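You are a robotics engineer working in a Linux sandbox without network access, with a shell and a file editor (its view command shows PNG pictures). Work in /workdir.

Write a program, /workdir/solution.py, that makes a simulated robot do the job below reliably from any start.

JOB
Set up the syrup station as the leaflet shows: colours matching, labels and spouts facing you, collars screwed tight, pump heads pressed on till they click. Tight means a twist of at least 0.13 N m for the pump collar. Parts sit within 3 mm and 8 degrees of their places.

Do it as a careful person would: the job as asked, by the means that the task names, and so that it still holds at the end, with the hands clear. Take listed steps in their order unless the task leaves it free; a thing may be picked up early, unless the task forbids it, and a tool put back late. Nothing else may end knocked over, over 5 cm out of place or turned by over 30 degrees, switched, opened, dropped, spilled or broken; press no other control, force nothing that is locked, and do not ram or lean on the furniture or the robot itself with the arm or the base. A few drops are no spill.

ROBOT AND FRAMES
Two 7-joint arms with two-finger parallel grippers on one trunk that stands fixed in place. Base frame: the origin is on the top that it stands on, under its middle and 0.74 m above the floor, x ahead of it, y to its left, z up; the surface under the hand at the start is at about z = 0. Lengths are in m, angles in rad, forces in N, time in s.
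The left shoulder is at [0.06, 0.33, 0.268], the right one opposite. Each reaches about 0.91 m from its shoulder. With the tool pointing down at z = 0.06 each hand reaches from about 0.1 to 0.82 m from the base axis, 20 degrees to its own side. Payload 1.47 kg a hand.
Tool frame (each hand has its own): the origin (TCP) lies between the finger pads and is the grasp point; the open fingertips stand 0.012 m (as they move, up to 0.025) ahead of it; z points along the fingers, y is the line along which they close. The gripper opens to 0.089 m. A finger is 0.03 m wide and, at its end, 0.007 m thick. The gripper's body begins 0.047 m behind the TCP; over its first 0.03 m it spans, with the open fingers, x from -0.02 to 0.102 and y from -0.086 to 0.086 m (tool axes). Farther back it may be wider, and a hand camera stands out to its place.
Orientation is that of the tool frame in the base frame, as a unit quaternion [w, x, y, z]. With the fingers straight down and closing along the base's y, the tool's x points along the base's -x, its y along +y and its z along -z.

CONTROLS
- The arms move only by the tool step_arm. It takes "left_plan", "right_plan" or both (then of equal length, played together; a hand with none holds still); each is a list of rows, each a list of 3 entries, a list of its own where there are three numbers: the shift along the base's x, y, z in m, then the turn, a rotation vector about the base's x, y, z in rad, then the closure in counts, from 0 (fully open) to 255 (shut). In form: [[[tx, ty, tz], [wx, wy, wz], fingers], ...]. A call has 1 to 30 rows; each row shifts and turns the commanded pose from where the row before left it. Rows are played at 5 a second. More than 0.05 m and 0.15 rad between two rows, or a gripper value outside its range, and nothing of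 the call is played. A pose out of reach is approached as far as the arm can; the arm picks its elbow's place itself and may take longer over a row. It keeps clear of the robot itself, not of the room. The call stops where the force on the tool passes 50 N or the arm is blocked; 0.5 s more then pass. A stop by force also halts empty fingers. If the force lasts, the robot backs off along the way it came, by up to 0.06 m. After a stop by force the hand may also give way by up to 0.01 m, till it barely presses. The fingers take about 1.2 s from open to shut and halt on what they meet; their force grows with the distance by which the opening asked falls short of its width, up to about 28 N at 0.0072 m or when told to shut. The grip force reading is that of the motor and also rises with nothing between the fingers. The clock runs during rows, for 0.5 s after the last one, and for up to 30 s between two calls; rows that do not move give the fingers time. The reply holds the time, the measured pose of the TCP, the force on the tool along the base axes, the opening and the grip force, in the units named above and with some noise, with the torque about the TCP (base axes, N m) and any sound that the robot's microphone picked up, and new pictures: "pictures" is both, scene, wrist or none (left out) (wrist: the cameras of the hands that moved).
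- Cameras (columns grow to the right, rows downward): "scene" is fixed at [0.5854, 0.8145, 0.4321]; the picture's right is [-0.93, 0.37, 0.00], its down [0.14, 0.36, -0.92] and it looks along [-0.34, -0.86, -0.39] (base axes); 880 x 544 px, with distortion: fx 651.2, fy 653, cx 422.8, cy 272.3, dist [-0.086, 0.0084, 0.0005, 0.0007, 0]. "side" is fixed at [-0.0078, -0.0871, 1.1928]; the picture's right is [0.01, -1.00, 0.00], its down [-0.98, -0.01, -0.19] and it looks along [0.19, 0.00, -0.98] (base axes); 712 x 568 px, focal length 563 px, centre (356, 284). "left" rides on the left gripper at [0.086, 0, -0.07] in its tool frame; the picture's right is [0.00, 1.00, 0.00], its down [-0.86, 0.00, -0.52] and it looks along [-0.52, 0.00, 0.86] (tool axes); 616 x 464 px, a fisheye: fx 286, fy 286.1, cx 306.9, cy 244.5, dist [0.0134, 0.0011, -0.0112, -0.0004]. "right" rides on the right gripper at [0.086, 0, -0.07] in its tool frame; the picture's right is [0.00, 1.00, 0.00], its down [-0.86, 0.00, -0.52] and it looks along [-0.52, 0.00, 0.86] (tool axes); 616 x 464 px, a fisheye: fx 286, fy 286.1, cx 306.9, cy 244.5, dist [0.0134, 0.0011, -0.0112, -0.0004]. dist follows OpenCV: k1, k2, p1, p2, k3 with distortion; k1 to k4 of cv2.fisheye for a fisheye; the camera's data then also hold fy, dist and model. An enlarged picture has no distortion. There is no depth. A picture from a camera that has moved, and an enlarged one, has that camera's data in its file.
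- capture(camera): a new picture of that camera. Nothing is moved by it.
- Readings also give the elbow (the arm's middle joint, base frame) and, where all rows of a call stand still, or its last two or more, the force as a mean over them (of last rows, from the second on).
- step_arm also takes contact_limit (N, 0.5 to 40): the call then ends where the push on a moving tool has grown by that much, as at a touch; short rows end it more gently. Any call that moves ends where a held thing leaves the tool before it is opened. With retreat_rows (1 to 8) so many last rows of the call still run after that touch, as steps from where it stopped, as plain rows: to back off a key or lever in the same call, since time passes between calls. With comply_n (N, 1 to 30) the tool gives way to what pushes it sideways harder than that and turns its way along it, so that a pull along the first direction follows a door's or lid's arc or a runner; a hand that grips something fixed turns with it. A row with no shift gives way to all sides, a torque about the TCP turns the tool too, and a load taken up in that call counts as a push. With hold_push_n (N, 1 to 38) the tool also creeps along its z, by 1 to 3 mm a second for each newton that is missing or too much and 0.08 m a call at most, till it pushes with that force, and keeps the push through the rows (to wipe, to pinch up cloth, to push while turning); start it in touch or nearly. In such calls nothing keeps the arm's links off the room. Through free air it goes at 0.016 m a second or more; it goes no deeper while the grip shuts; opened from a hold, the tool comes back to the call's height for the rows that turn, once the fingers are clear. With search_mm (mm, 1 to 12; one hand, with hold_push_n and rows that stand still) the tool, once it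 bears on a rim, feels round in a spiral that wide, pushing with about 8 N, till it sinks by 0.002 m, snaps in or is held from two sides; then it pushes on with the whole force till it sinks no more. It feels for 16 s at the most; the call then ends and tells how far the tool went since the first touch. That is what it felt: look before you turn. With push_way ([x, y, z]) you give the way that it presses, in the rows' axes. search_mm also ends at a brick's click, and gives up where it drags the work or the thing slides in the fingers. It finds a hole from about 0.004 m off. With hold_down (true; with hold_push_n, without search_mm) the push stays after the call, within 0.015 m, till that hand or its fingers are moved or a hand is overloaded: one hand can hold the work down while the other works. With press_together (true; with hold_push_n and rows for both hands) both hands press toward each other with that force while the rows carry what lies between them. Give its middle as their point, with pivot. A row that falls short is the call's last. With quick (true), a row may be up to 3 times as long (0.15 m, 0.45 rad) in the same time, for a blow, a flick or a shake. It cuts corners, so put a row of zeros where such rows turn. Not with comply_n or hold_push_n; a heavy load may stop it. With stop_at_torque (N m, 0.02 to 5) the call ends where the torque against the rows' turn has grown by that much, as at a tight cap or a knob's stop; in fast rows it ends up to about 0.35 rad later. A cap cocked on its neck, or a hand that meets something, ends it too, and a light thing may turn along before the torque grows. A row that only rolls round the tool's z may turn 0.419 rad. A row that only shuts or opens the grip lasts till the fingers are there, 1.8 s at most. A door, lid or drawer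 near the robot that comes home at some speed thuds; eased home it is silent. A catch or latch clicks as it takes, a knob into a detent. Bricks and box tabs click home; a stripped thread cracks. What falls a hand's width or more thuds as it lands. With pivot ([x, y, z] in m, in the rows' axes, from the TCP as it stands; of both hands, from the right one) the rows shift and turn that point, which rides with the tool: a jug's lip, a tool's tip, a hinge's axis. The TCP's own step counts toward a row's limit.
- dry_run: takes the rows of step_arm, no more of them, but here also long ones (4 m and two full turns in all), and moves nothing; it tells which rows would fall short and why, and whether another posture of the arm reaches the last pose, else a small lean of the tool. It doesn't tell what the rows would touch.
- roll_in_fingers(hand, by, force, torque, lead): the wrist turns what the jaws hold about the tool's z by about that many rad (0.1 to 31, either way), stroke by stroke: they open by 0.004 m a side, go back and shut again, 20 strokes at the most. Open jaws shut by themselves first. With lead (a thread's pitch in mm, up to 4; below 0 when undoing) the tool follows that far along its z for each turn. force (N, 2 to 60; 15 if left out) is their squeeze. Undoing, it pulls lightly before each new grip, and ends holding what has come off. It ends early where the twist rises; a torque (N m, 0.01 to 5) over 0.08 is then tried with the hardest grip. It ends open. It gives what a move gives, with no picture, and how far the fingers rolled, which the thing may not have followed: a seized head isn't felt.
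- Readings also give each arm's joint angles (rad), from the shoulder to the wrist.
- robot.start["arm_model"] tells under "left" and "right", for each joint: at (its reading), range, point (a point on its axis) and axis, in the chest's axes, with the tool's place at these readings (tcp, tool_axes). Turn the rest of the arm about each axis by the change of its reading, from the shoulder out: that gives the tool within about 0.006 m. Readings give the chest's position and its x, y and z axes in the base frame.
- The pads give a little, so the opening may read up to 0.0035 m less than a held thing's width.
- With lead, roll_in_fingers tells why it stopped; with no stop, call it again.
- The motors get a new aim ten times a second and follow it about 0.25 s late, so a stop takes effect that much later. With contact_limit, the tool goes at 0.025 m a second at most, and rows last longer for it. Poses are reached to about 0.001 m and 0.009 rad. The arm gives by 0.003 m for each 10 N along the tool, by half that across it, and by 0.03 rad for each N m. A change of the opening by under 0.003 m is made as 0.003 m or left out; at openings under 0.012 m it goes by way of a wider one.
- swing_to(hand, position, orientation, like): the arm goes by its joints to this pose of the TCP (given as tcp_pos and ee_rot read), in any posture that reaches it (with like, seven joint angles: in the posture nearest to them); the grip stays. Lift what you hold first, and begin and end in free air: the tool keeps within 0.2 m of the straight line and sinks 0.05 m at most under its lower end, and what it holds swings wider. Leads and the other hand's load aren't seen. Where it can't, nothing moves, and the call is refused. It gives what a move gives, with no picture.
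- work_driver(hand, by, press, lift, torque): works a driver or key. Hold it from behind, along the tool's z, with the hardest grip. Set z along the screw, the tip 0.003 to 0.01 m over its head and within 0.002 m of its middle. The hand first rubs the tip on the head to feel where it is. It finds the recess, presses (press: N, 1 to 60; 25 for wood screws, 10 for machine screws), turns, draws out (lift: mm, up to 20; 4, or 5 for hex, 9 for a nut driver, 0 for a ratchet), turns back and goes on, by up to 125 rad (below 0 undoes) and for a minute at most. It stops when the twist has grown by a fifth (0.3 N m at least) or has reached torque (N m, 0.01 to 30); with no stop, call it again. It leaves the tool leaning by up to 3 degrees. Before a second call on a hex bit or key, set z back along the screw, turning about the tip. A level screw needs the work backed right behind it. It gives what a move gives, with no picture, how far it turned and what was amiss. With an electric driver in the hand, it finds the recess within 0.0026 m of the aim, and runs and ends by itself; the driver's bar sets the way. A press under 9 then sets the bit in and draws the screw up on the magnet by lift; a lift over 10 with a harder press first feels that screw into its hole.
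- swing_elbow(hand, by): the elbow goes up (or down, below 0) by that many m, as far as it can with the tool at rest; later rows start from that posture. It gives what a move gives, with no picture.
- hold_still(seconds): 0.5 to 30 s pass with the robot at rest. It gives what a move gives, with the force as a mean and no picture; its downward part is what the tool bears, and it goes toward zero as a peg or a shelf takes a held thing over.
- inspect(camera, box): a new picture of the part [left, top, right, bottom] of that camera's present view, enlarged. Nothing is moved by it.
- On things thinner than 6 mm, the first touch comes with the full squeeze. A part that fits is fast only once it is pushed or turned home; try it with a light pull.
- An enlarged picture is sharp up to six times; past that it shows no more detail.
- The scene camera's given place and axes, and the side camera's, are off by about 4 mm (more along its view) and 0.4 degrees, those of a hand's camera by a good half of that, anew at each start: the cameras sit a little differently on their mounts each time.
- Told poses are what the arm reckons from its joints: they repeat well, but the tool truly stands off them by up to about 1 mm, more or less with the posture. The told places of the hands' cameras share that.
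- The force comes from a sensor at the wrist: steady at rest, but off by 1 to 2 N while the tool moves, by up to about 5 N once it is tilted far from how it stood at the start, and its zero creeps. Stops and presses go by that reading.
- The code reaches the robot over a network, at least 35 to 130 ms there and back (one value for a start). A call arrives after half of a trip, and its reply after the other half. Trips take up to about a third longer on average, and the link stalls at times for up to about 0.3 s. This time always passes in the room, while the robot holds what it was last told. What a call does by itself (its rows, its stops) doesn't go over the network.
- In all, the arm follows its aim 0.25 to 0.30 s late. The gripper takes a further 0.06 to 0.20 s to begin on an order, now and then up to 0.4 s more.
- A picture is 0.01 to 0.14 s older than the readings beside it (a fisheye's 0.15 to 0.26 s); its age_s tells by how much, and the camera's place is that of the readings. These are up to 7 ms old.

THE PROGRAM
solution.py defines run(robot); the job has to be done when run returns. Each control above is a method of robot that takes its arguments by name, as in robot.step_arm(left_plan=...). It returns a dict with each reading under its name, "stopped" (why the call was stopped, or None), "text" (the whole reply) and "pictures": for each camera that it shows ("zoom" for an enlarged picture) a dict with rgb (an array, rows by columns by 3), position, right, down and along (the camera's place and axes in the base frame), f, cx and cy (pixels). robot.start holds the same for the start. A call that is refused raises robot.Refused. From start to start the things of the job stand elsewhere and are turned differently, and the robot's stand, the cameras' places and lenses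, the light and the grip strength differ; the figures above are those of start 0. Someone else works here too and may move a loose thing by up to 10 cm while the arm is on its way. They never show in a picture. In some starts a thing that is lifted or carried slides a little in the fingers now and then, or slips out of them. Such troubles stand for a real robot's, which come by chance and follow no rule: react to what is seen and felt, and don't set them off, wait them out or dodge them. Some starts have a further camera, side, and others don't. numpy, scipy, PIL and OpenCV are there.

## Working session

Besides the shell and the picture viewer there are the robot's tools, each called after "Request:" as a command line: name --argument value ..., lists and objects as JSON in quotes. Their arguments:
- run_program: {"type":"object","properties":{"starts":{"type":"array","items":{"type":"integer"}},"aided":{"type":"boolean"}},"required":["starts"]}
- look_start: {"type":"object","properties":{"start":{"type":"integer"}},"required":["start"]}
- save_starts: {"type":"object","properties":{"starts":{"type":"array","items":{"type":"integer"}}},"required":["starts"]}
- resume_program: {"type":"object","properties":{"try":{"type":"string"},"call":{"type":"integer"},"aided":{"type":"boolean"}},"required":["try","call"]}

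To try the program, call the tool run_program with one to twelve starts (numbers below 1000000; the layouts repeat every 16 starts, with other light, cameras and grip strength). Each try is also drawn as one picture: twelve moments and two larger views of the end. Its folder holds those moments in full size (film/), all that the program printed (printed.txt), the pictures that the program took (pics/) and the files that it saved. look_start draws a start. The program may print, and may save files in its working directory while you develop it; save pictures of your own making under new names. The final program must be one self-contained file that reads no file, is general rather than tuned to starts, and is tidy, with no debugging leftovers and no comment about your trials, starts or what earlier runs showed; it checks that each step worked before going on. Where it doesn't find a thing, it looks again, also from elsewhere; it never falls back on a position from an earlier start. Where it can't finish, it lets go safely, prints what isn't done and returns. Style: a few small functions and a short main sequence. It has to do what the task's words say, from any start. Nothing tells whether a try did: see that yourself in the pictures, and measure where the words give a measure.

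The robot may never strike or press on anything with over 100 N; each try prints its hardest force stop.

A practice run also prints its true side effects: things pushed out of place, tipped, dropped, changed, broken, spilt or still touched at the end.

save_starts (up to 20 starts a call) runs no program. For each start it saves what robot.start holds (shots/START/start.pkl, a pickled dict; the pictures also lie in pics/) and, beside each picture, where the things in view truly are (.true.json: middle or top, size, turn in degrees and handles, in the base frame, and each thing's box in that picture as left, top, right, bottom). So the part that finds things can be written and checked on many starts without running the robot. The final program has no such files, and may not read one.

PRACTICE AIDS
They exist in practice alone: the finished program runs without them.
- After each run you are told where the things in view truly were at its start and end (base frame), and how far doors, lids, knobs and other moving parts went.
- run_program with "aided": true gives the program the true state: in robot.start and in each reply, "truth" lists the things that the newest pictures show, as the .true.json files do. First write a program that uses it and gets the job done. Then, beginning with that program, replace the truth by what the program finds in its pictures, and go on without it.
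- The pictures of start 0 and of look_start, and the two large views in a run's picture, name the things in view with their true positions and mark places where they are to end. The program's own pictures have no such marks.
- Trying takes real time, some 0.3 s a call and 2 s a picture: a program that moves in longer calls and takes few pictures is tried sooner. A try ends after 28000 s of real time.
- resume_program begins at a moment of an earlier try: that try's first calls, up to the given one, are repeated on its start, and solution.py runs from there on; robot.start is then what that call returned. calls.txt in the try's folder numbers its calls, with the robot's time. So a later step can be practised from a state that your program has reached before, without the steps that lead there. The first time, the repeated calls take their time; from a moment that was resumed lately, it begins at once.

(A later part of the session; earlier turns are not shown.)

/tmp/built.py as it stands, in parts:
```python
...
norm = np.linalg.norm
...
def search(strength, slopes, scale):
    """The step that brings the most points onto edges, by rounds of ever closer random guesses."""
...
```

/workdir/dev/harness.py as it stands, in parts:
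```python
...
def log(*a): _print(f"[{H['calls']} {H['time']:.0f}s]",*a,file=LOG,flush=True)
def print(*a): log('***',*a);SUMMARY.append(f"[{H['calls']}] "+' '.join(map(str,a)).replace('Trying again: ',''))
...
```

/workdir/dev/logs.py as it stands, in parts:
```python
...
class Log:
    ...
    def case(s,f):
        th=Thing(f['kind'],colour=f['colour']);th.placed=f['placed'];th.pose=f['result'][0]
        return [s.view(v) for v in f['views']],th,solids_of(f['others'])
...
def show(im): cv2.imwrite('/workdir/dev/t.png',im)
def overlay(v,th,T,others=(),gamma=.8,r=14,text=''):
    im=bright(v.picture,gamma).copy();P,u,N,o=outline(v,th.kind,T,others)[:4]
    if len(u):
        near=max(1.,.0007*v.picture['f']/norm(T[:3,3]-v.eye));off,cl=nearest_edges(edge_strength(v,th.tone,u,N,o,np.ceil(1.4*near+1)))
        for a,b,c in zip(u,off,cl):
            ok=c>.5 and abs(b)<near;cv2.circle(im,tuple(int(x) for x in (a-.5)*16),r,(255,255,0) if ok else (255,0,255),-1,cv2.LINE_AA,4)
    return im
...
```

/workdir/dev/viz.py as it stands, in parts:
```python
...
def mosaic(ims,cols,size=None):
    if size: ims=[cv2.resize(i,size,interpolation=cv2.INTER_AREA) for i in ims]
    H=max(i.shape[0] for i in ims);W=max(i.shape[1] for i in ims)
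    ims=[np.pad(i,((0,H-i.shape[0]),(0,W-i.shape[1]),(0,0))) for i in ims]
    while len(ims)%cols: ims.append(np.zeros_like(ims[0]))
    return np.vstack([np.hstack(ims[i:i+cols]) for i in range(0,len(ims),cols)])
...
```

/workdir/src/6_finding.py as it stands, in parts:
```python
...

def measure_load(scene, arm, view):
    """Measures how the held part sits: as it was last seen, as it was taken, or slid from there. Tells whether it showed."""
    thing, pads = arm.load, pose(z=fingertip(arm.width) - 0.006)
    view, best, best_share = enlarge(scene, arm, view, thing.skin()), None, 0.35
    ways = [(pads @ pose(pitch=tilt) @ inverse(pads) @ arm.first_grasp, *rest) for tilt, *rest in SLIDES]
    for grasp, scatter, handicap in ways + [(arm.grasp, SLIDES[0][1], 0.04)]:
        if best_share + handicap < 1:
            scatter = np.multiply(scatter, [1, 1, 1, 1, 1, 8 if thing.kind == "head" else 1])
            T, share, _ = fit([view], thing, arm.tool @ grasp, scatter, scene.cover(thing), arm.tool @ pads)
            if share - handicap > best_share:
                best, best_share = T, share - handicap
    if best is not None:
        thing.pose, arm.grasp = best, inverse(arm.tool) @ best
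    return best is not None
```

Request:
run_program --starts '[0,5,8,9,10,11,13,15]' --aided true

```text
start 0: the program ran to its end; ended at 804 s after 649 calls; force stops 0; side effects: none; picture: runs/028_start0/film.png
truly, at the start (base frame, m): drip pan middle [0.102, 0.213, 0.008], turned -178.0 degrees; drip grate middle [0.319, 0.293, 0.01], turned -101.0 degrees; small grenadine bottle middle [0.553, 0.224, 0.061], turned 163.0 degrees; syrup pump middle [0.323, -0.265, 0.076], turned -90.0 degrees; small mint bottle middle [0.423, 0.206, 0.061], turned 90.0 degrees; syrup pump middle [0.323, -0.34, 0.076], turned -90.0 degrees; small lemon bottle middle [0.456, 0.392, 0.061], turned -92.0 degrees; syrup pump middle [0.323, -0.415, 0.076], turned -90.0 degrees; pump collar middle [0.18, -0.16, 0.009], turned -141.0 degrees; pump head middle [0.205, -0.531, 0.014], turned -93.0 degrees; pump collar middle [0.126, 0.101, 0.009], turned 134.0 degrees; pump head middle [0.092, -0.161, 0.014], turned 129.0 degrees; pump collar middle [0.083, -0.065, 0.009], turned -30.0 degrees; pump head middle [0.406, -0.298, 0.014], turned -115.0 degrees; syrup rack middle [0.312, -0.05, 0.021], turned -90.0 degrees; leaflet middle [0.586, -0.1, 0.133], turned -91.0 degrees
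truly, at the end (base frame, m): drip pan middle [0.269, -0.048, 0.018], turned 90.0 degrees; drip grate middle [0.268, -0.048, 0.024], turned 90.0 degrees; small grenadine bottle middle [0.348, 0.038, 0.071], turned -90.0 degrees; syrup pump middle [0.349, 0.038, 0.108], turned -90.0 degrees; small mint bottle middle [0.346, -0.051, 0.071], turned -90.0 degrees; syrup pump middle [0.323, -0.34, 0.076], turned -90.0 degrees; small lemon bottle middle [0.347, -0.138, 0.071], turned -90.0 degrees; syrup pump middle [0.323, -0.415, 0.076], turned -90.0 degrees; pump collar middle [0.18, -0.16, 0.009], turned -141.0 degrees; pump head middle [0.205, -0.531, 0.014], turned -93.0 degrees; pump collar middle [0.126, 0.101, 0.009], turned 134.0 degrees; pump head middle [0.092, -0.161, 0.014], turned 129.0 degrees; pump collar middle [0.083, -0.065, 0.009], turned -30.0 degrees; pump head middle [0.406, -0.298, 0.014], turned -115.0 degrees
s no room to handle the pump | [607] there is no room to handle the pump | [610] there is no room to handle the pump | [613] there is no room to handle the pump | [616] there is no room to handle the pump | [619] there is no room to handle the pump | [622] there is no room to handle the pump | [625] there is no room to handle the pump | [628] there is no room to handle the pump | [631] there is no room to handle the pump | [634] there is no room to handle the pump | [637] there is no room to handle the pump | [640] there is no room to handle the pump | [640] Stopped: the pump won't go into its place | [649] Not done: pump, pump, pump, collar, collar, collar, red head, green head, yellow head

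start 5: the program ran to its end; ended at 1511 s after 884 calls; force stops 0; side effects: none; picture: runs/028_start5/film.png
truly, at the start (base frame, m): drip pan middle [0.426, 0.574, 0.008], turned 42.0 degrees; drip grate middle [0.752, 0.375, 0.01], turned -137.0 degrees; small grenadine bottle middle [0.538, 0.347, 0.061], turned -157.0 degrees; syrup pump middle [0.269, -0.108, 0.076], turned -150.0 degrees; small mint bottle middle [0.342, 0.312, 0.061], turned -37.0 degrees; syrup pump middle [0.204, -0.146, 0.076], turned -150.0 degrees; small lemon bottle middle [0.556, 0.47, 0.061], turned 97.0 degrees; syrup pump middle [0.139, -0.183, 0.076], turned -150.0 degrees; pump collar middle [0.605, 0.232, 0.009], turned -45.0 degrees; pump head middle [0.204, -0.05, 0.024], turned -133.0 degrees; pump collar middle [0.235, 0.362, 0.009], turned -71.0 degrees; pump head middle [-0.048, 0.113, 0.014], turned -86.0 degrees; pump collar middle [0.1, 0.226, 0.009], turned 17.0 degrees; pump head middle [0.564, 0.146, 0.014], turned -52.0 degrees; leaflet middle [0.572, -0.066, 0.133], turned -142.0 degrees; syrup rack middle [0.397, 0.168, 0.021], turned -135.0 degrees
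truly, at the end (base frame, m): drip pan middle [0.368, 0.2, 0.018], turned -135.0 degrees; drip grate middle [0.369, 0.201, 0.024], turned -135.0 degrees; small grenadine bottle middle [0.485, 0.206, 0.071], turned -135.0 degrees; syrup pump middle [0.485, 0.206, 0.107], turned -105.0 degrees; small mint bottle middle [0.423, 0.143, 0.071], turned -135.0 degrees; syrup pump middle [0.423, 0.142, 0.107], turned -105.0 degrees; small lemon bottle middle [0.361, 0.082, 0.071], turned -135.0 degrees; syrup pump middle [0.361, 0.082, 0.107], turned 152.0 degrees; pump collar middle [0.423, 0.143, 0.129], turned -77.0 degrees; pump head middle [0.469, 0.222, 0.173], turned -136.0 degrees; pump collar middle [0.485, 0.206, 0.129], turned -113.0 degrees; pump head middle [0.407, 0.158, 0.173], turned -135.0 degrees; pump collar middle [0.361, 0.082, 0.129], turned 136.0 degrees; pump head middle [0.345, 0.098, 0.173], turned -135.0 degrees
[190] The red bottle has slipped out of the jaws. | [269] the yellow bottle has slid between the jaws | [703] the right arm was stopped on its way: stopped (right hand): the held thing left the tool; the commanded pose is now the measured one | [703] The green head has slipped out of the jaws. | [828] the green head has slid between the jaws | [884] The syrup station is set up.

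start 8: the program ran to its end; ended at 1570 s after 909 calls; force stops 0; side effects: none; picture: runs/028_start8/film.png
truly, at the start (base frame, m): drip pan middle [0.024, 0.545, 0.008], turned 113.0 degrees; drip grate middle [0.274, 0.477, 0.01], turned -17.0 degrees; small grenadine bottle middle [0.277, 0.604, 0.061], turned -174.0 degrees; syrup pump middle [0.223, 0.035, 0.076], turned -90.0 degrees; small mint bottle middle [0.348, 0.241, 0.061], turned 29.0 degrees; syrup pump middle [0.223, -0.04, 0.076], turned -90.0 degrees; small lemon bottle middle [0.373, 0.658, 0.061], turned 136.0 degrees; syrup pump middle [0.223, -0.115, 0.076], turned -90.0 degrees; pump collar middle [0.081, 0.237, 0.009], turned -141.0 degrees; pump head middle [0.34, 0.053, 0.014], turned -7.0 degrees; pump collar middle [-0.054, 0.077, 0.009], turned 34.0 degrees; pump head middle [0.047, -0.183, 0.014], turned 50.0 degrees; pump collar middle [0.28, 0.067, 0.009], turned -177.0 degrees; pump head middle [-0.005, 0.17, 0.014], turned -22.0 degrees; leaflet middle [0.512, 0.293, 0.133], turned -92.0 degrees; pump stand middle [0.158, -0.04, 0.05], turned -90.0 degrees
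truly, at the end (base frame, m): drip pan middle [0.17, 0.252, 0.018], turned -90.0 degrees; drip grate middle [0.17, 0.252, 0.024], turned 90.0 degrees; small grenadine bottle middle [0.247, 0.338, 0.071], turned -90.0 degrees; syrup pump middle [0.248, 0.338, 0.107], turned -119.0 degrees; small mint bottle middle [0.248, 0.25, 0.071], turned -90.0 degrees; syrup pump middle [0.249, 0.251, 0.107], turned -88.0 degrees; small lemon bottle middle [0.248, 0.162, 0.071], turned -89.0 degrees; syrup pump middle [0.247, 0.161, 0.107], turned -89.0 degrees; pump collar middle [0.247, 0.338, 0.129], turned -125.0 degrees; pump head middle [0.226, 0.339, 0.173], turned -90.0 degrees; pump collar middle [0.248, 0.25, 0.129], turned -65.0 degrees; pump head middle [0.226, 0.25, 0.173], turned -88.0 degrees; pump collar middle [0.248, 0.162, 0.129], turned -160.0 degrees; pump head middle [0.225, 0.162, 0.173], turned -91.0 degrees
[909] The syrup station is set up.

start 9: the program ran to its end; ended at 1451 s after 823 calls; force stops 0; side effects: none; picture: runs/028_start9/film.png
truly, at the start (base frame, m): drip pan middle [0.087, 0.517, 0.008], turned -52.0 degrees; drip grate middle [0.424, 0.584, 0.01], turned 66.0 degrees; small grenadine bottle middle [0.274, 0.453, 0.061], turned 0.0 degrees; syrup pump middle [0.318, 0.0, 0.076], turned -90.0 degrees; small mint bottle middle [0.449, 0.354, 0.061], turned 72.0 degrees; syrup pump middle [0.318, -0.075, 0.076], turned -90.0 degrees; small lemon bottle middle [0.28, 0.694, 0.061], turned 43.0 degrees; syrup pump middle [0.317, -0.15, 0.076], turned -90.0 degrees; pump collar middle [0.082, 0.157, 0.009], turned -92.0 degrees; pump head middle [0.236, 0.005, 0.024], turned -6.0 degrees; pump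 collar middle [0.155, 0.084, 0.009], turned 30.0 degrees; pump head middle [0.395, -0.064, 0.014], turned -129.0 degrees; pump collar middle [0.081, 0.084, 0.009], turned -178.0 degrees; pump head middle [0.172, 0.253, 0.014], turned -11.0 degrees; syrup rack middle [0.312, 0.25, 0.021], turned -90.0 degrees; leaflet middle [0.625, 0.259, 0.133], turned -92.0 degrees
truly, at the end (base frame, m): drip pan middle [0.266, 0.252, 0.018], turned 90.0 degrees; drip grate middle [0.265, 0.253, 0.024], turned -90.0 degrees; small grenadine bottle middle [0.345, 0.338, 0.071], turned -90.0 degrees; syrup pump middle [0.345, 0.339, 0.107], turned -30.0 degrees; small mint bottle middle [0.345, 0.25, 0.071], turned -90.0 degrees; syrup pump middle [0.346, 0.25, 0.107], turned -61.0 degrees; small lemon bottle middle [0.344, 0.162, 0.071], turned -90.0 degrees; syrup pump middle [0.344, 0.162, 0.107], turned -61.0 degrees; pump collar middle [0.345, 0.25, 0.129], turned -79.0 degrees; pump head middle [0.322, 0.34, 0.173], turned -91.0 degrees; pump collar middle [0.345, 0.338, 0.129], turned 79.0 degrees; pump head middle [0.324, 0.249, 0.173], turned -89.0 degrees; pump collar middle [0.344, 0.162, 0.129], turned 141.0 degrees; pump head middle [0.322, 0.162, 0.173], turned -90.0 degrees
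[823] The syrup station is set up.

start 10: the program ran to its end; ended at 1481 s after 861 calls; force stops 0; side effects: none; picture: runs/028_start10/film.png
truly, at the start (base frame, m): drip pan middle [0.081, 0.518, 0.008], turned -96.0 degrees; drip grate middle [0.211, 0.444, 0.01], turned -80.0 degrees; small grenadine bottle middle [0.343, 0.369, 0.061], turned -71.0 degrees; syrup pump middle [0.276, -0.075, 0.076], turned -82.0 degrees; small mint bottle middle [0.444, 0.494, 0.061], turned -5.0 degrees; syrup pump middle [0.286, -0.149, 0.076], turned -82.0 degrees; small lemon bottle middle [0.465, 0.296, 0.061], turned -75.0 degrees; syrup pump middle [0.297, -0.223, 0.076], turned -82.0 degrees; pump collar middle [0.16, 0.222, 0.009], turned -96.0 degrees; pump head middle [0.144, 0.052, 0.014], turned 92.0 degrees; pump collar middle [0.096, 0.225, 0.009], turned 68.0 degrees; pump head middle [0.148, -0.24, 0.024], turned -18.0 degrees; pump collar middle [0.129, 0.123, 0.009], turned 71.0 degrees; pump head middle [0.435, -0.088, 0.014], turned -138.0 degrees; leaflet middle [0.62, 0.161, 0.133], turned -91.0 degrees; syrup rack middle [0.312, 0.15, 0.021], turned -90.0 degrees
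truly, at the end (base frame, m): drip pan middle [0.269, 0.151, 0.018], turned 90.0 degrees; drip grate middle [0.269, 0.152, 0.024], turned 90.0 degrees; small grenadine bottle middle [0.347, 0.238, 0.071], turned -89.0 degrees; syrup pump middle [0.346, 0.238, 0.107], turned -56.0 degrees; small mint bottle middle [0.348, 0.15, 0.071], turned -89.0 degrees; syrup pump middle [0.348, 0.15, 0.107], turned -59.0 degrees; small lemon bottle middle [0.348, 0.063, 0.071], turned -89.0 degrees; syrup pump middle [0.348, 0.063, 0.107], turned -57.0 degrees; pump collar middle [0.348, 0.15, 0.129], turned -47.0 degrees; pump head middle [0.324, 0.238, 0.173], turned -90.0 degrees; pump collar middle [0.348, 0.063, 0.129], turned 61.0 degrees; pump head middle [0.326, 0.15, 0.173], turned -90.0 degrees; pump collar middle [0.347, 0.238, 0.129], turned 37.0 degrees; pump head middle [0.326, 0.062, 0.173], turned -88.0 degrees
[573] the collar is not where it was | [861] The syrup station is set up.

start 11: the program ran to its end; ended at 984 s after 480 calls; force stops 0; side effects: none; picture: runs/028_start11/film.png
truly, at the start (base frame, m): drip pan middle [0.094, 0.032, 0.008], turned -90.0 degrees; drip grate middle [0.258, 0.066, 0.01], turned -96.0 degrees; small grenadine bottle middle [0.017, -0.184, 0.061], turned -122.0 degrees; syrup pump middle [0.189, -0.476, 0.076], turned -101.0 degrees; small mint bottle middle [0.35, -0.03, 0.061], turned -64.0 degrees; syrup pump middle [0.175, -0.549, 0.076], turned -101.0 degrees; small lemon bottle middle [0.389, 0.182, 0.061], turned -53.0 degrees; syrup pump middle [0.16, -0.623, 0.076], turned -101.0 degrees; pump collar middle [-0.08, -0.054, 0.009], turned 160.0 degrees; pump head middle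 [0.349, -0.693, 0.014], turned 81.0 degrees; pump collar middle [0.338, -0.46, 0.009], turned -7.0 degrees; pump head middle [0.091, -0.466, 0.024], turned -7.0 degrees; pump collar middle [0.389, -0.573, 0.009], turned -87.0 degrees; pump head middle [0.346, -0.332, 0.014], turned 132.0 degrees; leaflet middle [0.502, -0.269, 0.133], turned -90.0 degrees; pump stand middle [0.111, -0.537, 0.05], turned -101.0 degrees
truly, at the end (base frame, m): drip pan middle [0.1, -0.739, 0.008], turned -1.0 degrees; drip grate middle [0.258, 0.066, 0.01], turned -96.0 degrees; small grenadine bottle middle [0.017, -0.184, 0.061], turned -122.0 degrees; syrup pump middle [0.189, -0.476, 0.076], turned -101.0 degrees; small mint bottle middle [0.35, -0.03, 0.061], turned -64.0 degrees; syrup pump middle [0.175, -0.549, 0.076], turned -101.0 degrees; small lemon bottle middle [0.389, 0.182, 0.061], turned -53.0 degrees; syrup pump middle [0.16, -0.623, 0.076], turned -101.0 degrees; pump collar middle [-0.08, -0.054, 0.009], turned 160.0 degrees; pump head middle [0.349, -0.693, 0.014], turned 81.0 degrees; pump collar middle [0.338, -0.46, 0.009], turned -7.0 degrees; pump head middle [0.091, -0.466, 0.024], turned -7.0 degrees; pump collar middle [0.389, -0.573, 0.009], turned -87.0 degrees; pump head middle [0.346, -0.332, 0.014], turned 132.0 degrees
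 where it was | [177] The pan has slipped out of the jaws. | [214] the left hand was stopped on its way down | [230] the left hand was stopped on its way down | [246] the left hand was stopped on its way down | [295] the left hand was stopped on its way down | [310] the left hand was stopped on its way down | [325] the left hand was stopped on its way down | [426] the right hand was stopped on its way down | [426] The pan has slipped out of the jaws. | [461] the left hand was stopped on its way down | [461] Stopped: the pan won't go into its place | [480] Not done: pan, grate, red bottle, green bottle, yellow bottle, pump, pump, pump, collar, collar, collar, red head, green head, yellow head

start 13: the program ran to its end; ended at 474 s after 281 calls; force stops 0; side effects: none; picture: runs/028_start13/film.png
truly, at the start (base frame, m): drip pan middle [0.2, 0.566, 0.008], turned -88.0 degrees; drip grate middle [0.277, 0.57, 0.01], turned -90.0 degrees; small grenadine bottle middle [0.353, 0.476, 0.061], turned -86.0 degrees; syrup pump middle [0.335, 0.031, 0.076], turned -98.0 degrees; small mint bottle middle [0.446, 0.394, 0.061], turned 180.0 degrees; syrup pump middle [0.325, -0.043, 0.076], turned -98.0 degrees; small lemon bottle middle [0.479, 0.605, 0.061], turned 24.0 degrees; syrup pump middle [0.314, -0.118, 0.076], turned -98.0 degrees; pump collar middle [0.093, 0.418, 0.009], turned -151.0 degrees; pump head middle [0.292, -0.245, 0.014], turned -91.0 degrees; pump collar middle [0.183, 0.167, 0.009], turned 18.0 degrees; pump head middle [0.082, 0.244, 0.014], turned -103.0 degrees; pump collar middle [0.076, 0.069, 0.009], turned -23.0 degrees; pump head middle [0.039, 0.139, 0.014], turned -89.0 degrees; pump stand middle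 [0.26, -0.034, 0.05], turned -98.0 degrees; syrup rack middle [0.312, 0.25, 0.021], turned -90.0 degrees
truly, at the end (base frame, m): drip pan middle [0.269, 0.249, 0.018], turned 90.0 degrees; drip grate middle [0.267, 0.248, 0.03], turned 90.0 degrees; small grenadine bottle middle [0.353, 0.476, 0.061], turned -86.0 degrees; syrup pump middle [0.335, 0.031, 0.076], turned -98.0 degrees; small mint bottle middle [0.446, 0.394, 0.061], turned 180.0 degrees; syrup pump middle [0.325, -0.043, 0.076], turned -98.0 degrees; small lemon bottle middle [0.479, 0.605, 0.061], turned 24.0 degrees; syrup pump middle [0.314, -0.118, 0.076], turned -98.0 degrees; pump collar middle [0.093, 0.418, 0.009], turned -151.0 degrees; pump head middle [0.292, -0.245, 0.014], turned -91.0 degrees; pump collar middle [0.183, 0.167, 0.009], turned 18.0 degrees; pump head middle [0.082, 0.244, 0.014], turned -103.0 degrees; pump collar middle [0.076, 0.069, 0.009], turned -23.0 degrees; pump head middle [0.039, 0.139, 0.014], turned -89.0 degrees
le the grate | [279] there is no room to handle the grate | [279] there is no room to handle the grate | [279] there is no room to handle the grate | [279] there is no room to handle the grate | [279] there is no room to handle the grate | [279] there is no room to handle the grate | [279] there is no room to handle the grate | [279] there is no room to handle the grate | [279] there is no room to handle the grate | [279] there is no room to handle the grate | [279] there is no room to handle the grate | [279] Stopped: the grate won't go into its place | [281] Not done: grate, red bottle, green bottle, yellow bottle, pump, pump, pump, collar, collar, collar, red head, green head, yellow head

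start 15: the program ran to its end; ended at 616 s after 404 calls; force stops 0; side effects: none; picture: runs/028_start15/film.png
truly, at the start (base frame, m): drip pan middle [0.198, 0.482, 0.008], turned -90.0 degrees; drip grate middle [0.278, 0.477, 0.01], turned -86.0 degrees; small grenadine bottle middle [0.471, 0.295, 0.061], turned -8.0 degrees; syrup pump middle [0.323, -0.065, 0.076], turned -90.0 degrees; small mint bottle middle [0.093, 0.189, 0.061], turned -69.0 degrees; syrup pump middle [0.323, -0.14, 0.076], turned -90.0 degrees; small lemon bottle middle [0.379, 0.444, 0.061], turned -158.0 degrees; syrup pump middle [0.323, -0.215, 0.076], turned -90.0 degrees; pump collar middle [0.169, 0.135, 0.009], turned 157.0 degrees; pump head middle [0.32, -0.345, 0.014], turned -24.0 degrees; pump collar middle [0.089, 0.45, 0.009], turned -93.0 degrees; pump head middle [0.104, -0.185, 0.014], turned 51.0 degrees; pump collar middle [0.46, -0.093, 0.009], turned -137.0 degrees; pump head middle [0.226, -0.218, 0.024], turned -87.0 degrees; leaflet middle [0.634, 0.208, 0.133], turned -89.0 degrees; syrup rack middle [0.312, 0.15, 0.021], turned -90.0 degrees
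truly, at the end (base frame, m): drip pan middle [0.198, 0.482, 0.008], turned -90.0 degrees; drip grate middle [0.278, 0.477, 0.01], turned -86.0 degrees; small grenadine bottle middle [0.471, 0.295, 0.061], turned -8.0 degrees; syrup pump middle [0.323, -0.065, 0.076], turned -90.0 degrees; small mint bottle middle [0.093, 0.189, 0.061], turned -69.0 degrees; syrup pump middle [0.323, -0.14, 0.076], turned -90.0 degrees; small lemon bottle middle [0.379, 0.444, 0.061], turned -158.0 degrees; syrup pump middle [0.323, -0.215, 0.076], turned -90.0 degrees; pump collar middle [0.169, 0.135, 0.009], turned 157.0 degrees; pump head middle [0.32, -0.345, 0.014], turned -24.0 degrees; pump collar middle [0.089, 0.45, 0.009], turned -93.0 degrees; pump head middle [0.104, -0.185, 0.014], turned 51.0 degrees; pump collar middle [0.46, -0.093, 0.009], turned -137.0 degrees; pump head middle [0.226, -0.218, 0.024], turned -87.0 degrees
[131] Looking again for: pan | [217] Looking again for: pan | [319] Looking again for: grate | [402] Looking again for: grate | [402] Stopped: not found: grate | [404] Not done: pan, grate, red bottle, green bottle, yellow bottle, pump, pump, pump, collar, collar, collar, red head, green head, yellow head
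```

```bash
. /workdir/dev/env; cd /workdir; dev/lg 028_start0 395 450 | grep -v "SWING\|choose_view" | head -30; echo; for s in 0 5 8 9 10 11 13; do echo == $s; grep "slide_in\|proud -> \(pan\|grate\)" runs/028_start$s/log.txt | sed -e 's/ cpu.*//' -e 's/  */ /g' | cut -c1-100; done
```

```text
[395 592s] load pump 0.66 0.66 0.64 0.76 0.60 0.67 0.65 0.74 shift [-0.1 0. 0.1] turn [ 0. -0. 0.] width 18.0 err [-3.3 7.7 5.5] !!
[395 592s] go_over pump NONE
[395 592s] *** Trying again: there is no room to handle the pump
[395 592s] ==== advance pump 8 cpu 83 rss 207
[398 595s] load pump 0.64 0.68 0.65 0.71 0.65 0.68 0.69 0.73 shift [-0. 0. -0.] turn [ 0. -0. 0.] width 18.0 err [-3.3 7.7 5.6] !!
[398 595s] go_over pump NONE
[398 595s] *** Trying again: there is no room to handle the pump
[398 595s] ==== advance pump 8 cpu 84 rss 207
[401 597s] load pump 0.73 0.66 0.69 0.74 0.61 0.64 0.64 0.74 shift [7.2 0.4 4.7] turn [ 0. 30.9 0. ] width 18.0 err [-0. 1.3 0.8] 
[401 597s] go_over pump l c0.0 pitch0 sw0.0 sh0 at [347.5 40.4 163.2]
[406 600s] load pump 0.55 0.55 0.60 0.52 0.40 0.48 0.73 0.52 shift [-7.4 -0.3 -4.5] turn [ -0. -30.8 -0. ] width 18.0 err [-3.5 7.8 5.3] !!
[406 600s] *** Trying again: the pump has slid between the jaws
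[406 600s] ==== advance pump 8 cpu 87 rss 207
[409 603s] load pump 0.62 0.54 0.60 0.70 0.63 0.69 0.67 0.73 shift [ 0. -0.1 -0.1] turn [0. 0. 0.] width 18.0 err [-3.5 7.8 5.4] !!
[409 603s] go_over pump NONE
[409 603s] *** Trying again: there is no room to handle the pump
[409 603s] ==== advance pump 8 cpu 88 rss 207
[412 605s] load pump 0.73 0.53 0.66 0.78 0.59 0.68 0.66 0.75 shift [7.3 0.1 4.7] turn [ 0. 30.8 0. ] width 18.0 err [0.1 1.5 0.7] 
[412 605s] go_over pump l c0.0 pitch0 sw0.0 sh0 at [347.4 40.2 163.3]
[417 608s] load pump 0.54 0.54 0.59 0.57 0.38 0.52 0.72 0.54 shift [-7.4 -0.1 -4.5] turn [ -0. -30.7 0. ] width 18.0 err [-3.6 7.9 5.2] !!
[417 608s] *** Trying again: the pump has slid between the jaws
[417 608s] ==== advance pump 8 cpu 90 rss 207
[420 610s] load pump 0.69 0.68 0.67 0.69 0.64 0.70 0.71 0.74 shift [-0.1 -0.1 0.1] turn [ 0. -0. 0.] width 18.0 err [-3.5 8. 5.1] !!
[420 610s] go_over pump NONE
[420 610s] *** Trying again: there is no room to handle the pump
[420 610s] ==== advance pump 8 cpu 91 rss 207
[423 613s] load pump 0.71 0.65 0.70 0.70 0.62 0.65 0.62 0.71 shift [7.5 0.2 4.4] turn [ 0. 30.7 -0. ] width 18.0 err [0.1 1.5 0.7] 
[423 613s] go_over pump l c0.0 pitch0 sw0.0 sh0 at [347.4 40.3 163.3]
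[428 616s] load pump 0.53 0.53 0.58 0.52 0.32 0.52 0.77 0.52 shift [-6.5 0.2 -5.8] turn [ 0.1 -30.6 0. ] width 18.0 err [-3.3 7. 6.5] !!
[428 616s] *** Trying again: the pump has slid between the jaws

== 0
[115 176s] slide_in -> tool-target [ 0.3 -0.8 -0.2] force [-0.1 -0.1 -0.4]
[136 216s] proud -> pan -1.2 force [-0.1 0.3 0.6]
[187 306s] slide_in -> tool-target [-1. 2.7 2.1] force [ 0.4 -0.6 -0.7]
[209 347s] proud -> grate -1.2 force [0.1 0.2 0.3]
== 5
[100 148s] slide_in -> tool-target [1.5 2.1 1.5] force [-0.4 -0.5 0.4]
[119 183s] proud -> pan -0.7 force [ 0.1 -0.3 0.6]
[151 238s] slide_in -> tool-target [ 1.8 2.1 -1. ] force [ 0.1 0.1 -0.3]
[170 272s] proud -> grate -0.7 force [0.2 0. 0.7]
== 8
[136 194s] slide_in -> tool-target [0.8 4.8 4.2] force [ 0.4 -0.3 0.7]
[161 244s] proud -> pan -0.4 force [ 0.1 -0.2 0.3]
[231 380s] slide_in -> tool-target [1.2 2.9 1.8] force [-0.2 -0.8 -0.9]
[247 409s] proud -> grate -0.6 force [-0.8 -1.8 3.3]
== 9
[104 147s] slide_in -> tool-target [0.9 3.6 5.5] force [ 0.1 -0.4 -1.3]
[127 193s] proud -> pan -0.4 force [-0.3 -0.3 0.6]
[162 256s] slide_in -> tool-target [-0.1 3.2 0.1] force [ 0.1 -0.7 -0.6]
[185 298s] proud -> grate -0.4 force [-0.8 -0.4 1. ]
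== 10
[105 162s] slide_in -> tool-target [-0. 4.4 3.2] force [ 0.5 0.4 -1.2]
[127 205s] proud -> pan -0.9 force [-0.3 -0.1 0. ]
[166 268s] slide_in -> tool-target [-0.4 4.7 5.5] force [-0.2 -0.7 -0.7]
[188 310s] proud -> grate -0.8 force [ 0.2 0.2 -0.1]
== 11
== 13
[156 235s] slide_in -> tool-target [-0.3 5.8 4.8] force [-0.2 -0.1 -1.3]
[179 278s] proud -> pan -0.5 force [ 0.1 -0.4 1.1]
[237 391s] slide_in -> tool-target [-0.3 -5.3 2.2] force [0.7 1.3 2. ]
[253 420s] proud -> grate -4.6 force [ 0.4 -0.2 0.5]
```

```bash
. /workdir/dev/env; cd /workdir; dev/lg 028_start13 180 279 | grep -v "SWING\|choose_view" | uniq -f2 | head -42; echo; dev/lg 028_start0 335 392 | grep -v "SWING\|choose_view" | head -24
```

```text
[181 282s] ==== advance grate 6 cpu 65 rss 222
[181 282s] go_over grate l c0.7 pitch0 sw0.0 sh0 at [278.1 596.1 27.8]
[196 312s] reach locate l grate ok 0.89 at [278. 569.4 20. ] moved [-0.3 -1.7 0. ] err [ 1. -0.6 20. ] 0.3deg !!
[200 318s] grip -> width 44.1
[202 321s] ==== advance grate 6 cpu 66 rss 222
[212 339s] load grate 0.65 0.65 0.58 0.59 0.60 0.39 0.30 0.65 shift [ 0.3 0.3 -0.1] turn [ 0. 0.1 -0. ] width 44.1 err [ -1.2 10.4 114.7] -19.0deg tilt 90 !!
[215 346s] grip -> width 44.1
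[218 355s] ==== advance grate 6 cpu 69 rss 222
[218 355s] go_over grate r c0.0 pitch0 sw0.0 sh0 at [268.2 269.1 56.3]
[226 368s] load grate 0.66 0.61 0.65 0.58 0.66 0.40 0.21 0.66 shift [-1.1 0.3 -0.3] turn [-0. 0.1 0.1] width 44.1 err [0.1 1.1 0.5] -0.2deg tilt 180
[230 378s] load grate 0.61 0.63 0.53 0.50 0.57 0.35 0.28 0.61 shift [-0.8 0.2 0.2] turn [-0. 0.1 -0.1] width 44.1 err [0. 0.3 0.5] -0.1deg tilt 180
[230 378s] line_up locate r rack ok 0.81 at [312.9 251.7 0. ] moved [0.7 0.6 0. ] err [0.9 1.7 0. ] -0.0deg 
[233 381s] load grate 0.60 0.61 0.60 0.49 0.57 0.37 0.27 0.57 shift [ 1. -0.3 0. ] turn [ 0. 0. -0.] width 44.1 err [0.1 0.5 0.2] -0.1deg tilt 180
[233 381s] line_up locate r rack ok 0.88 at [312.7 251.7 0. ] moved [-0.1 -0.1 0. ] err [0.7 1.7 0. ] -0.0deg 
[237 391s] in row 19 (right hand): touch [([0.7, 1.3, 2. ])] 
[237 391s] slide_in -> tool-target [-0.3 -5.3 2.2] force [0.7 1.3 2. ]
[240 396s] ==== advance grate 6 cpu 71 rss 222
[240 396s] go_over grate r c0.4 pitch0 sw0.0 sh0 at [268.7 251.7 72. ]
[249 412s] reach locate r rack ok 0.73 at [311.8 251.6 0. ] moved [-0.9 -0. 0. ] err [-0.2 1.6 0. ] -0.2deg 
[253 420s] proud -> grate -4.6 force [ 0.4 -0.2 0.5]
[253 420s] *** Trying again: the grate does not lie flat
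[255 424s] ==== advance grate 6 cpu 72 rss 222
[258 425s] scan locate r rack ok 0.83 at [312. 251.8 0. ] moved [0.1 0.1 0. ] err [-0. 1.8 0. ] -0.1deg 
[259 425s] scan locate r red bottle ok 0.73 at [353.2 480.1 0. ] moved [-0.1 1.8 0. ] err [0.2 4.1 0. ] -2.0deg !!
[260 425s] scan locate r green bottle ok 0.65 at [447.4 397.2 0. ] moved [2.4 4. 0. ] err [1.4 3.2 0. ] -2.8deg !!
[261 425s] scan locate r yellow bottle ok 0.78 at [481.3 611.5 0. ] moved [3.2 6.9 0. ] err [2.3 6.5 0. ] -1.4deg !!
[262 425s] look_for locate r grate NO 0.40 at [268.9 243.7 24.5] moved [-1.5 -0.5 0. ] err [ 1.9 -4.3 10.5] -0.4deg tilt 163 !!
[266 435s] look_for locate r grate NO 0.40 at [268.3 243.1 24.5] moved [ -2.3 -10.7 0. ] err [ 1.3 -4.9 10.5] 0.0deg tilt 163 !!
[267 435s] look_for locate r grate NO 0.48 at [168.4 -38.7 22. ] moved [ 0.1 -0. 0. ] err [ -98.6 -286.7 8. ] -8.1deg tilt 163 !!
[268 435s] look_for locate r grate NO 0.48 at [153.7 -26.9 20. ] moved [ 0.1 -0. 0. ] err [-113.3 -274.9 6. ] -8.1deg tilt 163 !!
[278 456s] look_for locate l grate NO 0.53 at [268.4 263.4 14. ] moved [3.4 5.6 0. ] err [ 1.4 15.4 0. ] -0.0deg tilt 163 !!
[279 456s] look_for locate l grate ok 0.67 at [268.4 236.8 20. ] moved [ 4.4 -30.3 -4.5] err [ 1.4 -11.2 6. ] 0.1deg tilt 163 !!
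[279 456s] go_over grate NONE
[279 456s] *** Trying again: there is no room to handle the grate
[279 456s] ==== advance grate 6 cpu 87 rss 222
[279 456s] go_over grate NONE
[279 456s] *** Trying again: there is no room to handle the grate
[279 456s] ==== advance grate 6 cpu 88 rss 222
[279 456s] go_over grate NONE
[279 456s] *** Trying again: there is no room to handle the grate
[279 456s] ==== advance grate 6 cpu 88 rss 222
[279 456s] go_over grate NONE

[341 531s] ==== advance pump 8 cpu 70 rss 207
[341 531s] go_over pump l c0.5 pitch0 sw0.0 sh5 at [ 322.7 -265.4 130.7]
[355 555s] reach locate l pump ok 0.84 at [ 323.6 -263.8 100. ] moved [0.9 1.7 0. ] err [0.6 1.2 0. ] 
[359 563s] grip -> width 18.0
[361 567s] ==== advance pump 8 cpu 71 rss 207
[361 567s] go_over pump l c0.0 pitch0 sw0.0 sh0 at [348.1 39.8 162.7]
[366 571s] load pump 0.55 0.54 0.58 0.53 0.41 0.47 0.75 0.55 shift [-6.2 -0.2 -4.7] turn [ 0.2 -30.8 0.1] width 18.0 err [-3.7 6.4 5.3] !!
[366 571s] *** Trying again: the pump has slid between the jaws
[366 571s] ==== advance pump 8 cpu 73 rss 207
[369 573s] load pump 0.74 0.66 0.68 0.73 0.61 0.67 0.70 0.74 shift [6.9 0.1 5.2] turn [-0.1 30.8 -0.1] width 18.0 err [-0.3 0.5 0.1] 
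[369 573s] go_over pump l c0.0 pitch0 sw0.0 sh0 at [347.6 40.3 163.2]
[374 576s] load pump 0.55 0.56 0.60 0.55 0.39 0.52 0.73 0.54 shift [-6.8 -0.4 -5.3] turn [ -0.1 -30.7 -0. ] width 18.0 err [-3.2 7.4 6.1] !!
[374 576s] *** Trying again: the pump has slid between the jaws
[374 576s] ==== advance pump 8 cpu 75 rss 207
[377 578s] load pump 0.70 0.64 0.67 0.70 0.64 0.68 0.76 0.78 shift [ 0. -0.1 0.1] turn [-0. -0.1 -0. ] width 18.0 err [-3.1 7.5 6. ] !!
[377 578s] go_over pump NONE
[377 578s] *** Trying again: there is no room to handle the pump
[377 578s] ==== advance pump 8 cpu 76 rss 207
[380 581s] load pump 0.64 0.65 0.66 0.69 0.62 0.64 0.66 0.75 shift [-0. 0.1 0. ] turn [ 0. -0. 0.] width 18.0 err [-3.2 7.4 6. ] !!
[380 581s] go_over pump NONE
[380 581s] *** Trying again: there is no room to handle the pump
[380 581s] ==== advance pump 8 cpu 77 rss 207
[383 583s] load pump 0.65 0.66 0.67 0.70 0.62 0.63 0.71 0.73 shift [ 0. -0.1 0.1] turn [ 0. -0. 0.] width 18.0 err [-3.1 7.5 5.9] !!
[383 583s] go_over pump NONE
```

```bash
. /workdir/dev/env; cd /workdir/dev; cat > /tmp/t.py <<'E'
from logs import *
L=Log('028_start0');ims=[]
for call in(366,369):
    fs=[f for f in L.fits if f['call']==call and 'measure_load' in f['who']]
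    for f in (fs[0],max(fs[2:7],key=lambda f:f['result'][1])):
        vs,th,oth=L.case(f);T=f['result'][0];ims.append(cv2.resize(overlay(vs[0],th,T,oth,r=20),(460,460),interpolation=cv2.INTER_AREA));cv2.putText(ims[-1],'%d %.2f'%(call,f['result'][1]),(2,14),0,.5,(0,255,255),1)
show(mosaic(ims[:3],3))
E
python /tmp/t.py
```

```text
(no output)
```

View /workdir/dev/t.png

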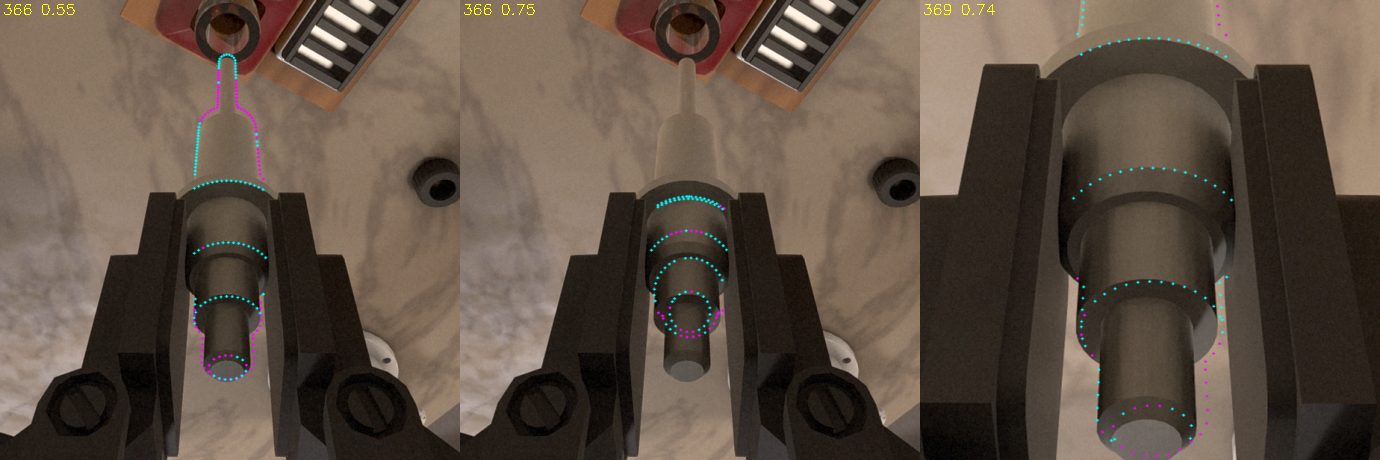

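```bash
. /workdir/dev/env; cd /workdir; python - <<'E'
import re,glob,numpy as np
for f in sorted(glob.glob('runs/02[0478]_start*/log.txt')+glob.glob('runs/018_start*/log.txt')):
    n=0
    for l in open(f):
        m=re.search(r'^\[(\d+).* load ((?:[a-z]+ )+)([\d. ]+)shift \[([^\]]*)\] turn \[([^\]]*)\] width ([\d.]+) (.*)',l)
        if m:
            s=np.array(m[4].split(),float);t=np.array(m[5].split(),float)
            if (abs(t[1])>3.5 or np.linalg.norm(s)>4.5) and n<4 and not(f.endswith('028_start0/log.txt') and n): n+=1;print(f.split('/')[1],m[1],m[2],m[3],s,t,re.sub(' +',' ',m[7]))
E
```

```text
018_start3 237 green bottle  0.59  [-2.1  0.3  5.9] [-0.2 -1.8  0.2] err [-0. -3.3 1.5] -0.3deg tilt 1 !!
018_start3 294 yellow bottle  0.70  [ 0.7 -0.1  4.5] [-0.4 -0.4  0.4] err [0.4 1.3 1.2] -0.5deg tilt 1
020_start4 116 pan  0.39 0.49 0.55 0.60 0.94 0.48 0.75 0.39  [-6.8  0.3 -0.8] [ -0.1 -23.    0.2] err [-0.9 5.9 51.4] 0.3deg tilt 25 !!
020_start5 84 pan  0.50 0.53 0.65 0.28 0.56 0.28 0.26 0.50  [ 6.4 -0.2 -0.5] [-0.  -1.   0.3] err [-1.2 -0.7 0.1] -0.2deg 
024_start1 751 green head  0.56 0.60 0.77 0.87 0.49 0.75 0.42 0.56  [ 4.4 -1.  -3.5] [ 1.5 11.1 -9.5] err [ 1.1 1.7 12.6] 11.6deg tilt 11 !!
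024_start2 101 pan  0.33 0.68 0.77 0.71 0.69 0.20 0.61 0.33  [-0.4  0.1  6.8] [-0.1  5.7 -0.5] err [-0.9 0.3 12.3] 0.5deg tilt 7 !!
024_start3 105 pan  0.46 0.59 0.82 0.76 0.52 0.49 0.50 0.46  [-0.4  0.6  8.4] [-0.1  3.2 -0.3] err [-0.2 1. 9.7] 0.2deg tilt 5 !!
024_start5 95 pan  0.40 0.43 0.55 0.60 0.35 0.26 0.27 0.40  [-1.5 -0.2  6.7] [-0.1  2.4  0.3] err [1.1 0.9 1.5] 0.0deg tilt 2
024_start5 99 pan  0.91 0.87 0.71  [ 1.8  1.1 -6.8] [ 0.1 -2.4 -0.3] err [-0.4 0.7 4.6] 0.3deg tilt 1 !!
024_start5 151 grate  0.62 0.59 0.91 0.80 0.67 0.38 0.26 0.62  [1.2 0.9 6.8] [ 0.   3.3 -0.1] err [-0.8 -0. 6.6] -0.1deg tilt 4 !!
028_start0 366 pump  0.55 0.54 0.58 0.53 0.41 0.47 0.75 0.55  [-6.2 -0.2 -4.7] [  0.2 -30.8   0.1] err [-3.7 6.4 5.3] !!
028_start11 129 pan  0.67 0.71 0.67 0.42 0.39 0.05 0.44 0.68  [ 0.6 -0.6 -4.6] [-0.1 -0.9  0.4] err [1. 0.2 3.3] 0.5deg tilt 1 !!
028_start11 390 pan  0.45 0.80 0.90 0.82 0.86 0.17 0.23 0.45  [-6.  -0.6  2.7] [0.  0.6 0.3] err [-0.7 -6.1 -2.4] -0.3deg !!
028_start11 394 pan  0.90 0.91 0.93  [ 4.5  0.1 -2.6] [-0.  -0.6 -0.2] err [1. 1.2 1.6] 0.1deg tilt 1
028_start11 458 pan  0.29 0.56 0.90 0.88 0.87 0.24 0.27 0.29  [-2.3  0.7  6. ] [-0.   3.6 -0. ] err [ -0.2 -5.5 124.3] 4.1deg tilt 86 !!
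028_start5 269 yellow bottle  0.30 0.61 0.83 0.85 0.84 0.24 0.38 0.30  [ 0.   0.9 11.5] [-0.3 -1.2  0.3] err [1. 2. 1.7] 0.0deg tilt 2
028_start5 324 red bottle  0.51 0.76 0.76 0.77 0.76 0.34 0.28 0.42  [-0.3  0.6  5.5] [-0.1 -0.6  0. ] err [-0.4 -0.7 1.5] -0.0deg tilt 1
028_start9 773 yellow head  0.71 0.98 0.71  [ 3.   0.2 -5.1] [ 0.  -0.2 -2.1] err [-1.4 0.1 3.4] -0.3deg tilt 1 !!
```

```bash
. /workdir/dev/env; cd /workdir; dev/lg 028_start11 60 250 150| grep -v "SWING\|choose_view\|scan locate" | grep -v "look_for.*\(bottle\|collar\|head\)" | head -50
```

```text
[89 126s] go_over pan l c5.5 pitch0 sw-0.5 sh5 at [ 71.9 107.4 30.4]
[109 167s] reach locate l pan ok 0.91 at [94.5 32.5 0. ] moved [-1.4 0.2 0. ] err [0.5 0.5 0. ] -0.4deg 
[113 172s] grip -> width 2.9
[115 176s] ==== advance pan 7 cpu 45 rss 209
[115 176s] go_over pan l c1.5 pitch0 sw-0.5 sh5 at [ 144.9 -174.9 45.9]
[115 176s] *** Trying again: there is no way to the pan
[115 176s] ==== advance pan 7 cpu 48 rss 209
[118 180s] load pan 0.81 0.88 0.89 0.56 0.62 0.04 0.39 0.81 shift [-1.7 -0.2 3.5] turn [ 0. 0. -0.] width 2.9 err [-0.1 -0.6 -2.2] 0.6deg 
[118 180s] go_over pan l c3.0 pitch0 sw-0.5 sh5 at [ 145.1 -173.2 49.4]
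[118 180s] *** Trying again: there is no way to the pan
[118 180s] ==== advance pan 7 cpu 51 rss 209
[121 184s] load pan 0.72 0.80 0.89 0.59 0.63 0.05 0.37 0.83 shift [0.8 0.4 1.3] turn [ 0.1 1. -0.2] width 2.9 err [ 0.3 0.2 -3.5] 0.8deg !!
[121 184s] go_over pan l c4.5 pitch1 sw-0.5 sh5 at [ 145. -173.3 49.3]
[121 184s] *** Trying again: there is no way to the pan
[121 184s] ==== advance pan 7 cpu 54 rss 209
[124 188s] load pan 0.71 0.86 0.83 0.67 0.69 0.07 0.51 0.86 shift [-0.1 0. 0.1] turn [ 0. -0. -0.1] width 2.9 err [ 0.3 0.1 -3.5] 0.8deg !!
[124 188s] go_over pan l c5.8 pitch1 sw0.0 sh0 at [-56.7 115.6 33.9]
[129 204s] load pan 0.67 0.71 0.67 0.42 0.39 0.05 0.44 0.68 shift [ 0.6 -0.6 -4.6] turn [-0.1 -0.9 0.4] width 2.9 err [1. 0.2 3.3] 0.5deg tilt 1 !!
[133 216s] in row 6 (left hand): touch [([-0.2, 0.3, 0.9])] 
[136 220s] ==== advance pan 7 cpu 66 rss 209
[139 222s] look_for locate l pan ok 0.99 at [ 18.4 140.6 0. ] moved [ 0.9 -0.1 0. ] err [0.4 1.6 0. ] -0.3deg 
[139 222s] go_over pan r c4.5 pitch0 sw0.0 sh0 at [ 36.6 165. 30.4]
[156 262s] reach locate r pan NO 0.04 at [ 17.7 149.3 0. ] moved [-0.8 8.7 0. ] err [-60.3 39.3 0. ] 5.2deg !!
[156 262s] *** Trying again: the pan is not where it was
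[158 265s] ==== advance pan 7 cpu 73 rss 209
[161 266s] look_for locate r pan ok 0.89 at [ 77.4 111. 0. ] moved [2.1 0.1 0. ] err [-0.6 1. 0. ] -0.1deg 
[161 266s] go_over pan r c4.5 pitch0 sw0.0 sh0 at [ 59.4 135.6 30.4]
[171 286s] reach locate r pan ok 0.90 at [ 78.6 110.6 0. ] moved [ 1.2 -0.4 0. ] err [0.6 0.6 0. ] -0.2deg 
[175 291s] grip -> width 2.9
[177 294s] in row 5 (right hand): the held thing left the tool [([-0.2, 0.2, -0.1])] 
[177 294s] *** The pan has slipped out of the jaws.
[180 297s] ==== advance pan 7 cpu 77 rss 209
[183 298s] look_for locate r pan ok 0.98 at [ 74.2 129.5 15.7] moved [ 0.9 -0. 15.7] err [ 1.2 0.5 15.7] 0.2deg !!
[183 298s] go_over pan r c5.2 pitch0 sw0.0 sh0 at [134.2 126.5 25.5]
[194 319s] reach locate r pan ok 0.82 at [ 72. 129.4 15.7] moved [-2.3 -0.1 0. ] err [-1. 0.4 15.7] 0.3deg !!
[198 324s] grip -> width 52.0
[200 327s] ==== advance pan 7 cpu 81 rss 209
[211 343s] load pan 0.82 0.88 0.88 0.73 0.87 0.10 0.25 0.82 shift [-2.3 0.8 2.4] turn [-0. -0. -0.1] width 52.0 err [ -0.4 -5.4 123.3] 87.9deg tilt 90
[213 350s] in row 11 (left hand): touch [([ 0.2, 0.8, -0.4])] 
[214 353s] *** Trying again: the left hand was stopped on its way down
[214 353s] ==== advance pan 7 cpu 83 rss 209
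[227 373s] load pan 0.67 0.91 0.91 0.81 0.90 0.92 shift [-1.4 0. -0.1] turn [ 0. -0. 0.] width 52.0 err [ -0.3 -5.6 124.2] -54.9deg tilt 90 !!
[229 379s] in row 11 (left hand): touch [([ 0.8, 0.5, -0.5])] 
[230 383s] *** Trying again: the left hand was stopped on its way down
[230 383s] ==== advance pan 7 cpu 85 rss 209
[243 403s] load pan 0.80 0.89 0.89 0.76 0.89 0.09 0.27 0.86 shift [ 0.6 -0.2 0.2] turn [-0. -0.1 -0. ] width 52.0 err [ -0.8 -4.8 124.2] -56.1deg tilt
[245 409s] in row 11 (left hand): touch [([ 0.4, 0.6, -1.3])] 
[246 413s] *** Trying again: the left hand was stopped on its way down
[246 413s] ==== advance pan 7 cpu 88 rss 209
[246 413s] go_over pan r c4.3 pitch0 sw0.0 sh0 at [ -59.5 -723. 28.1]
```

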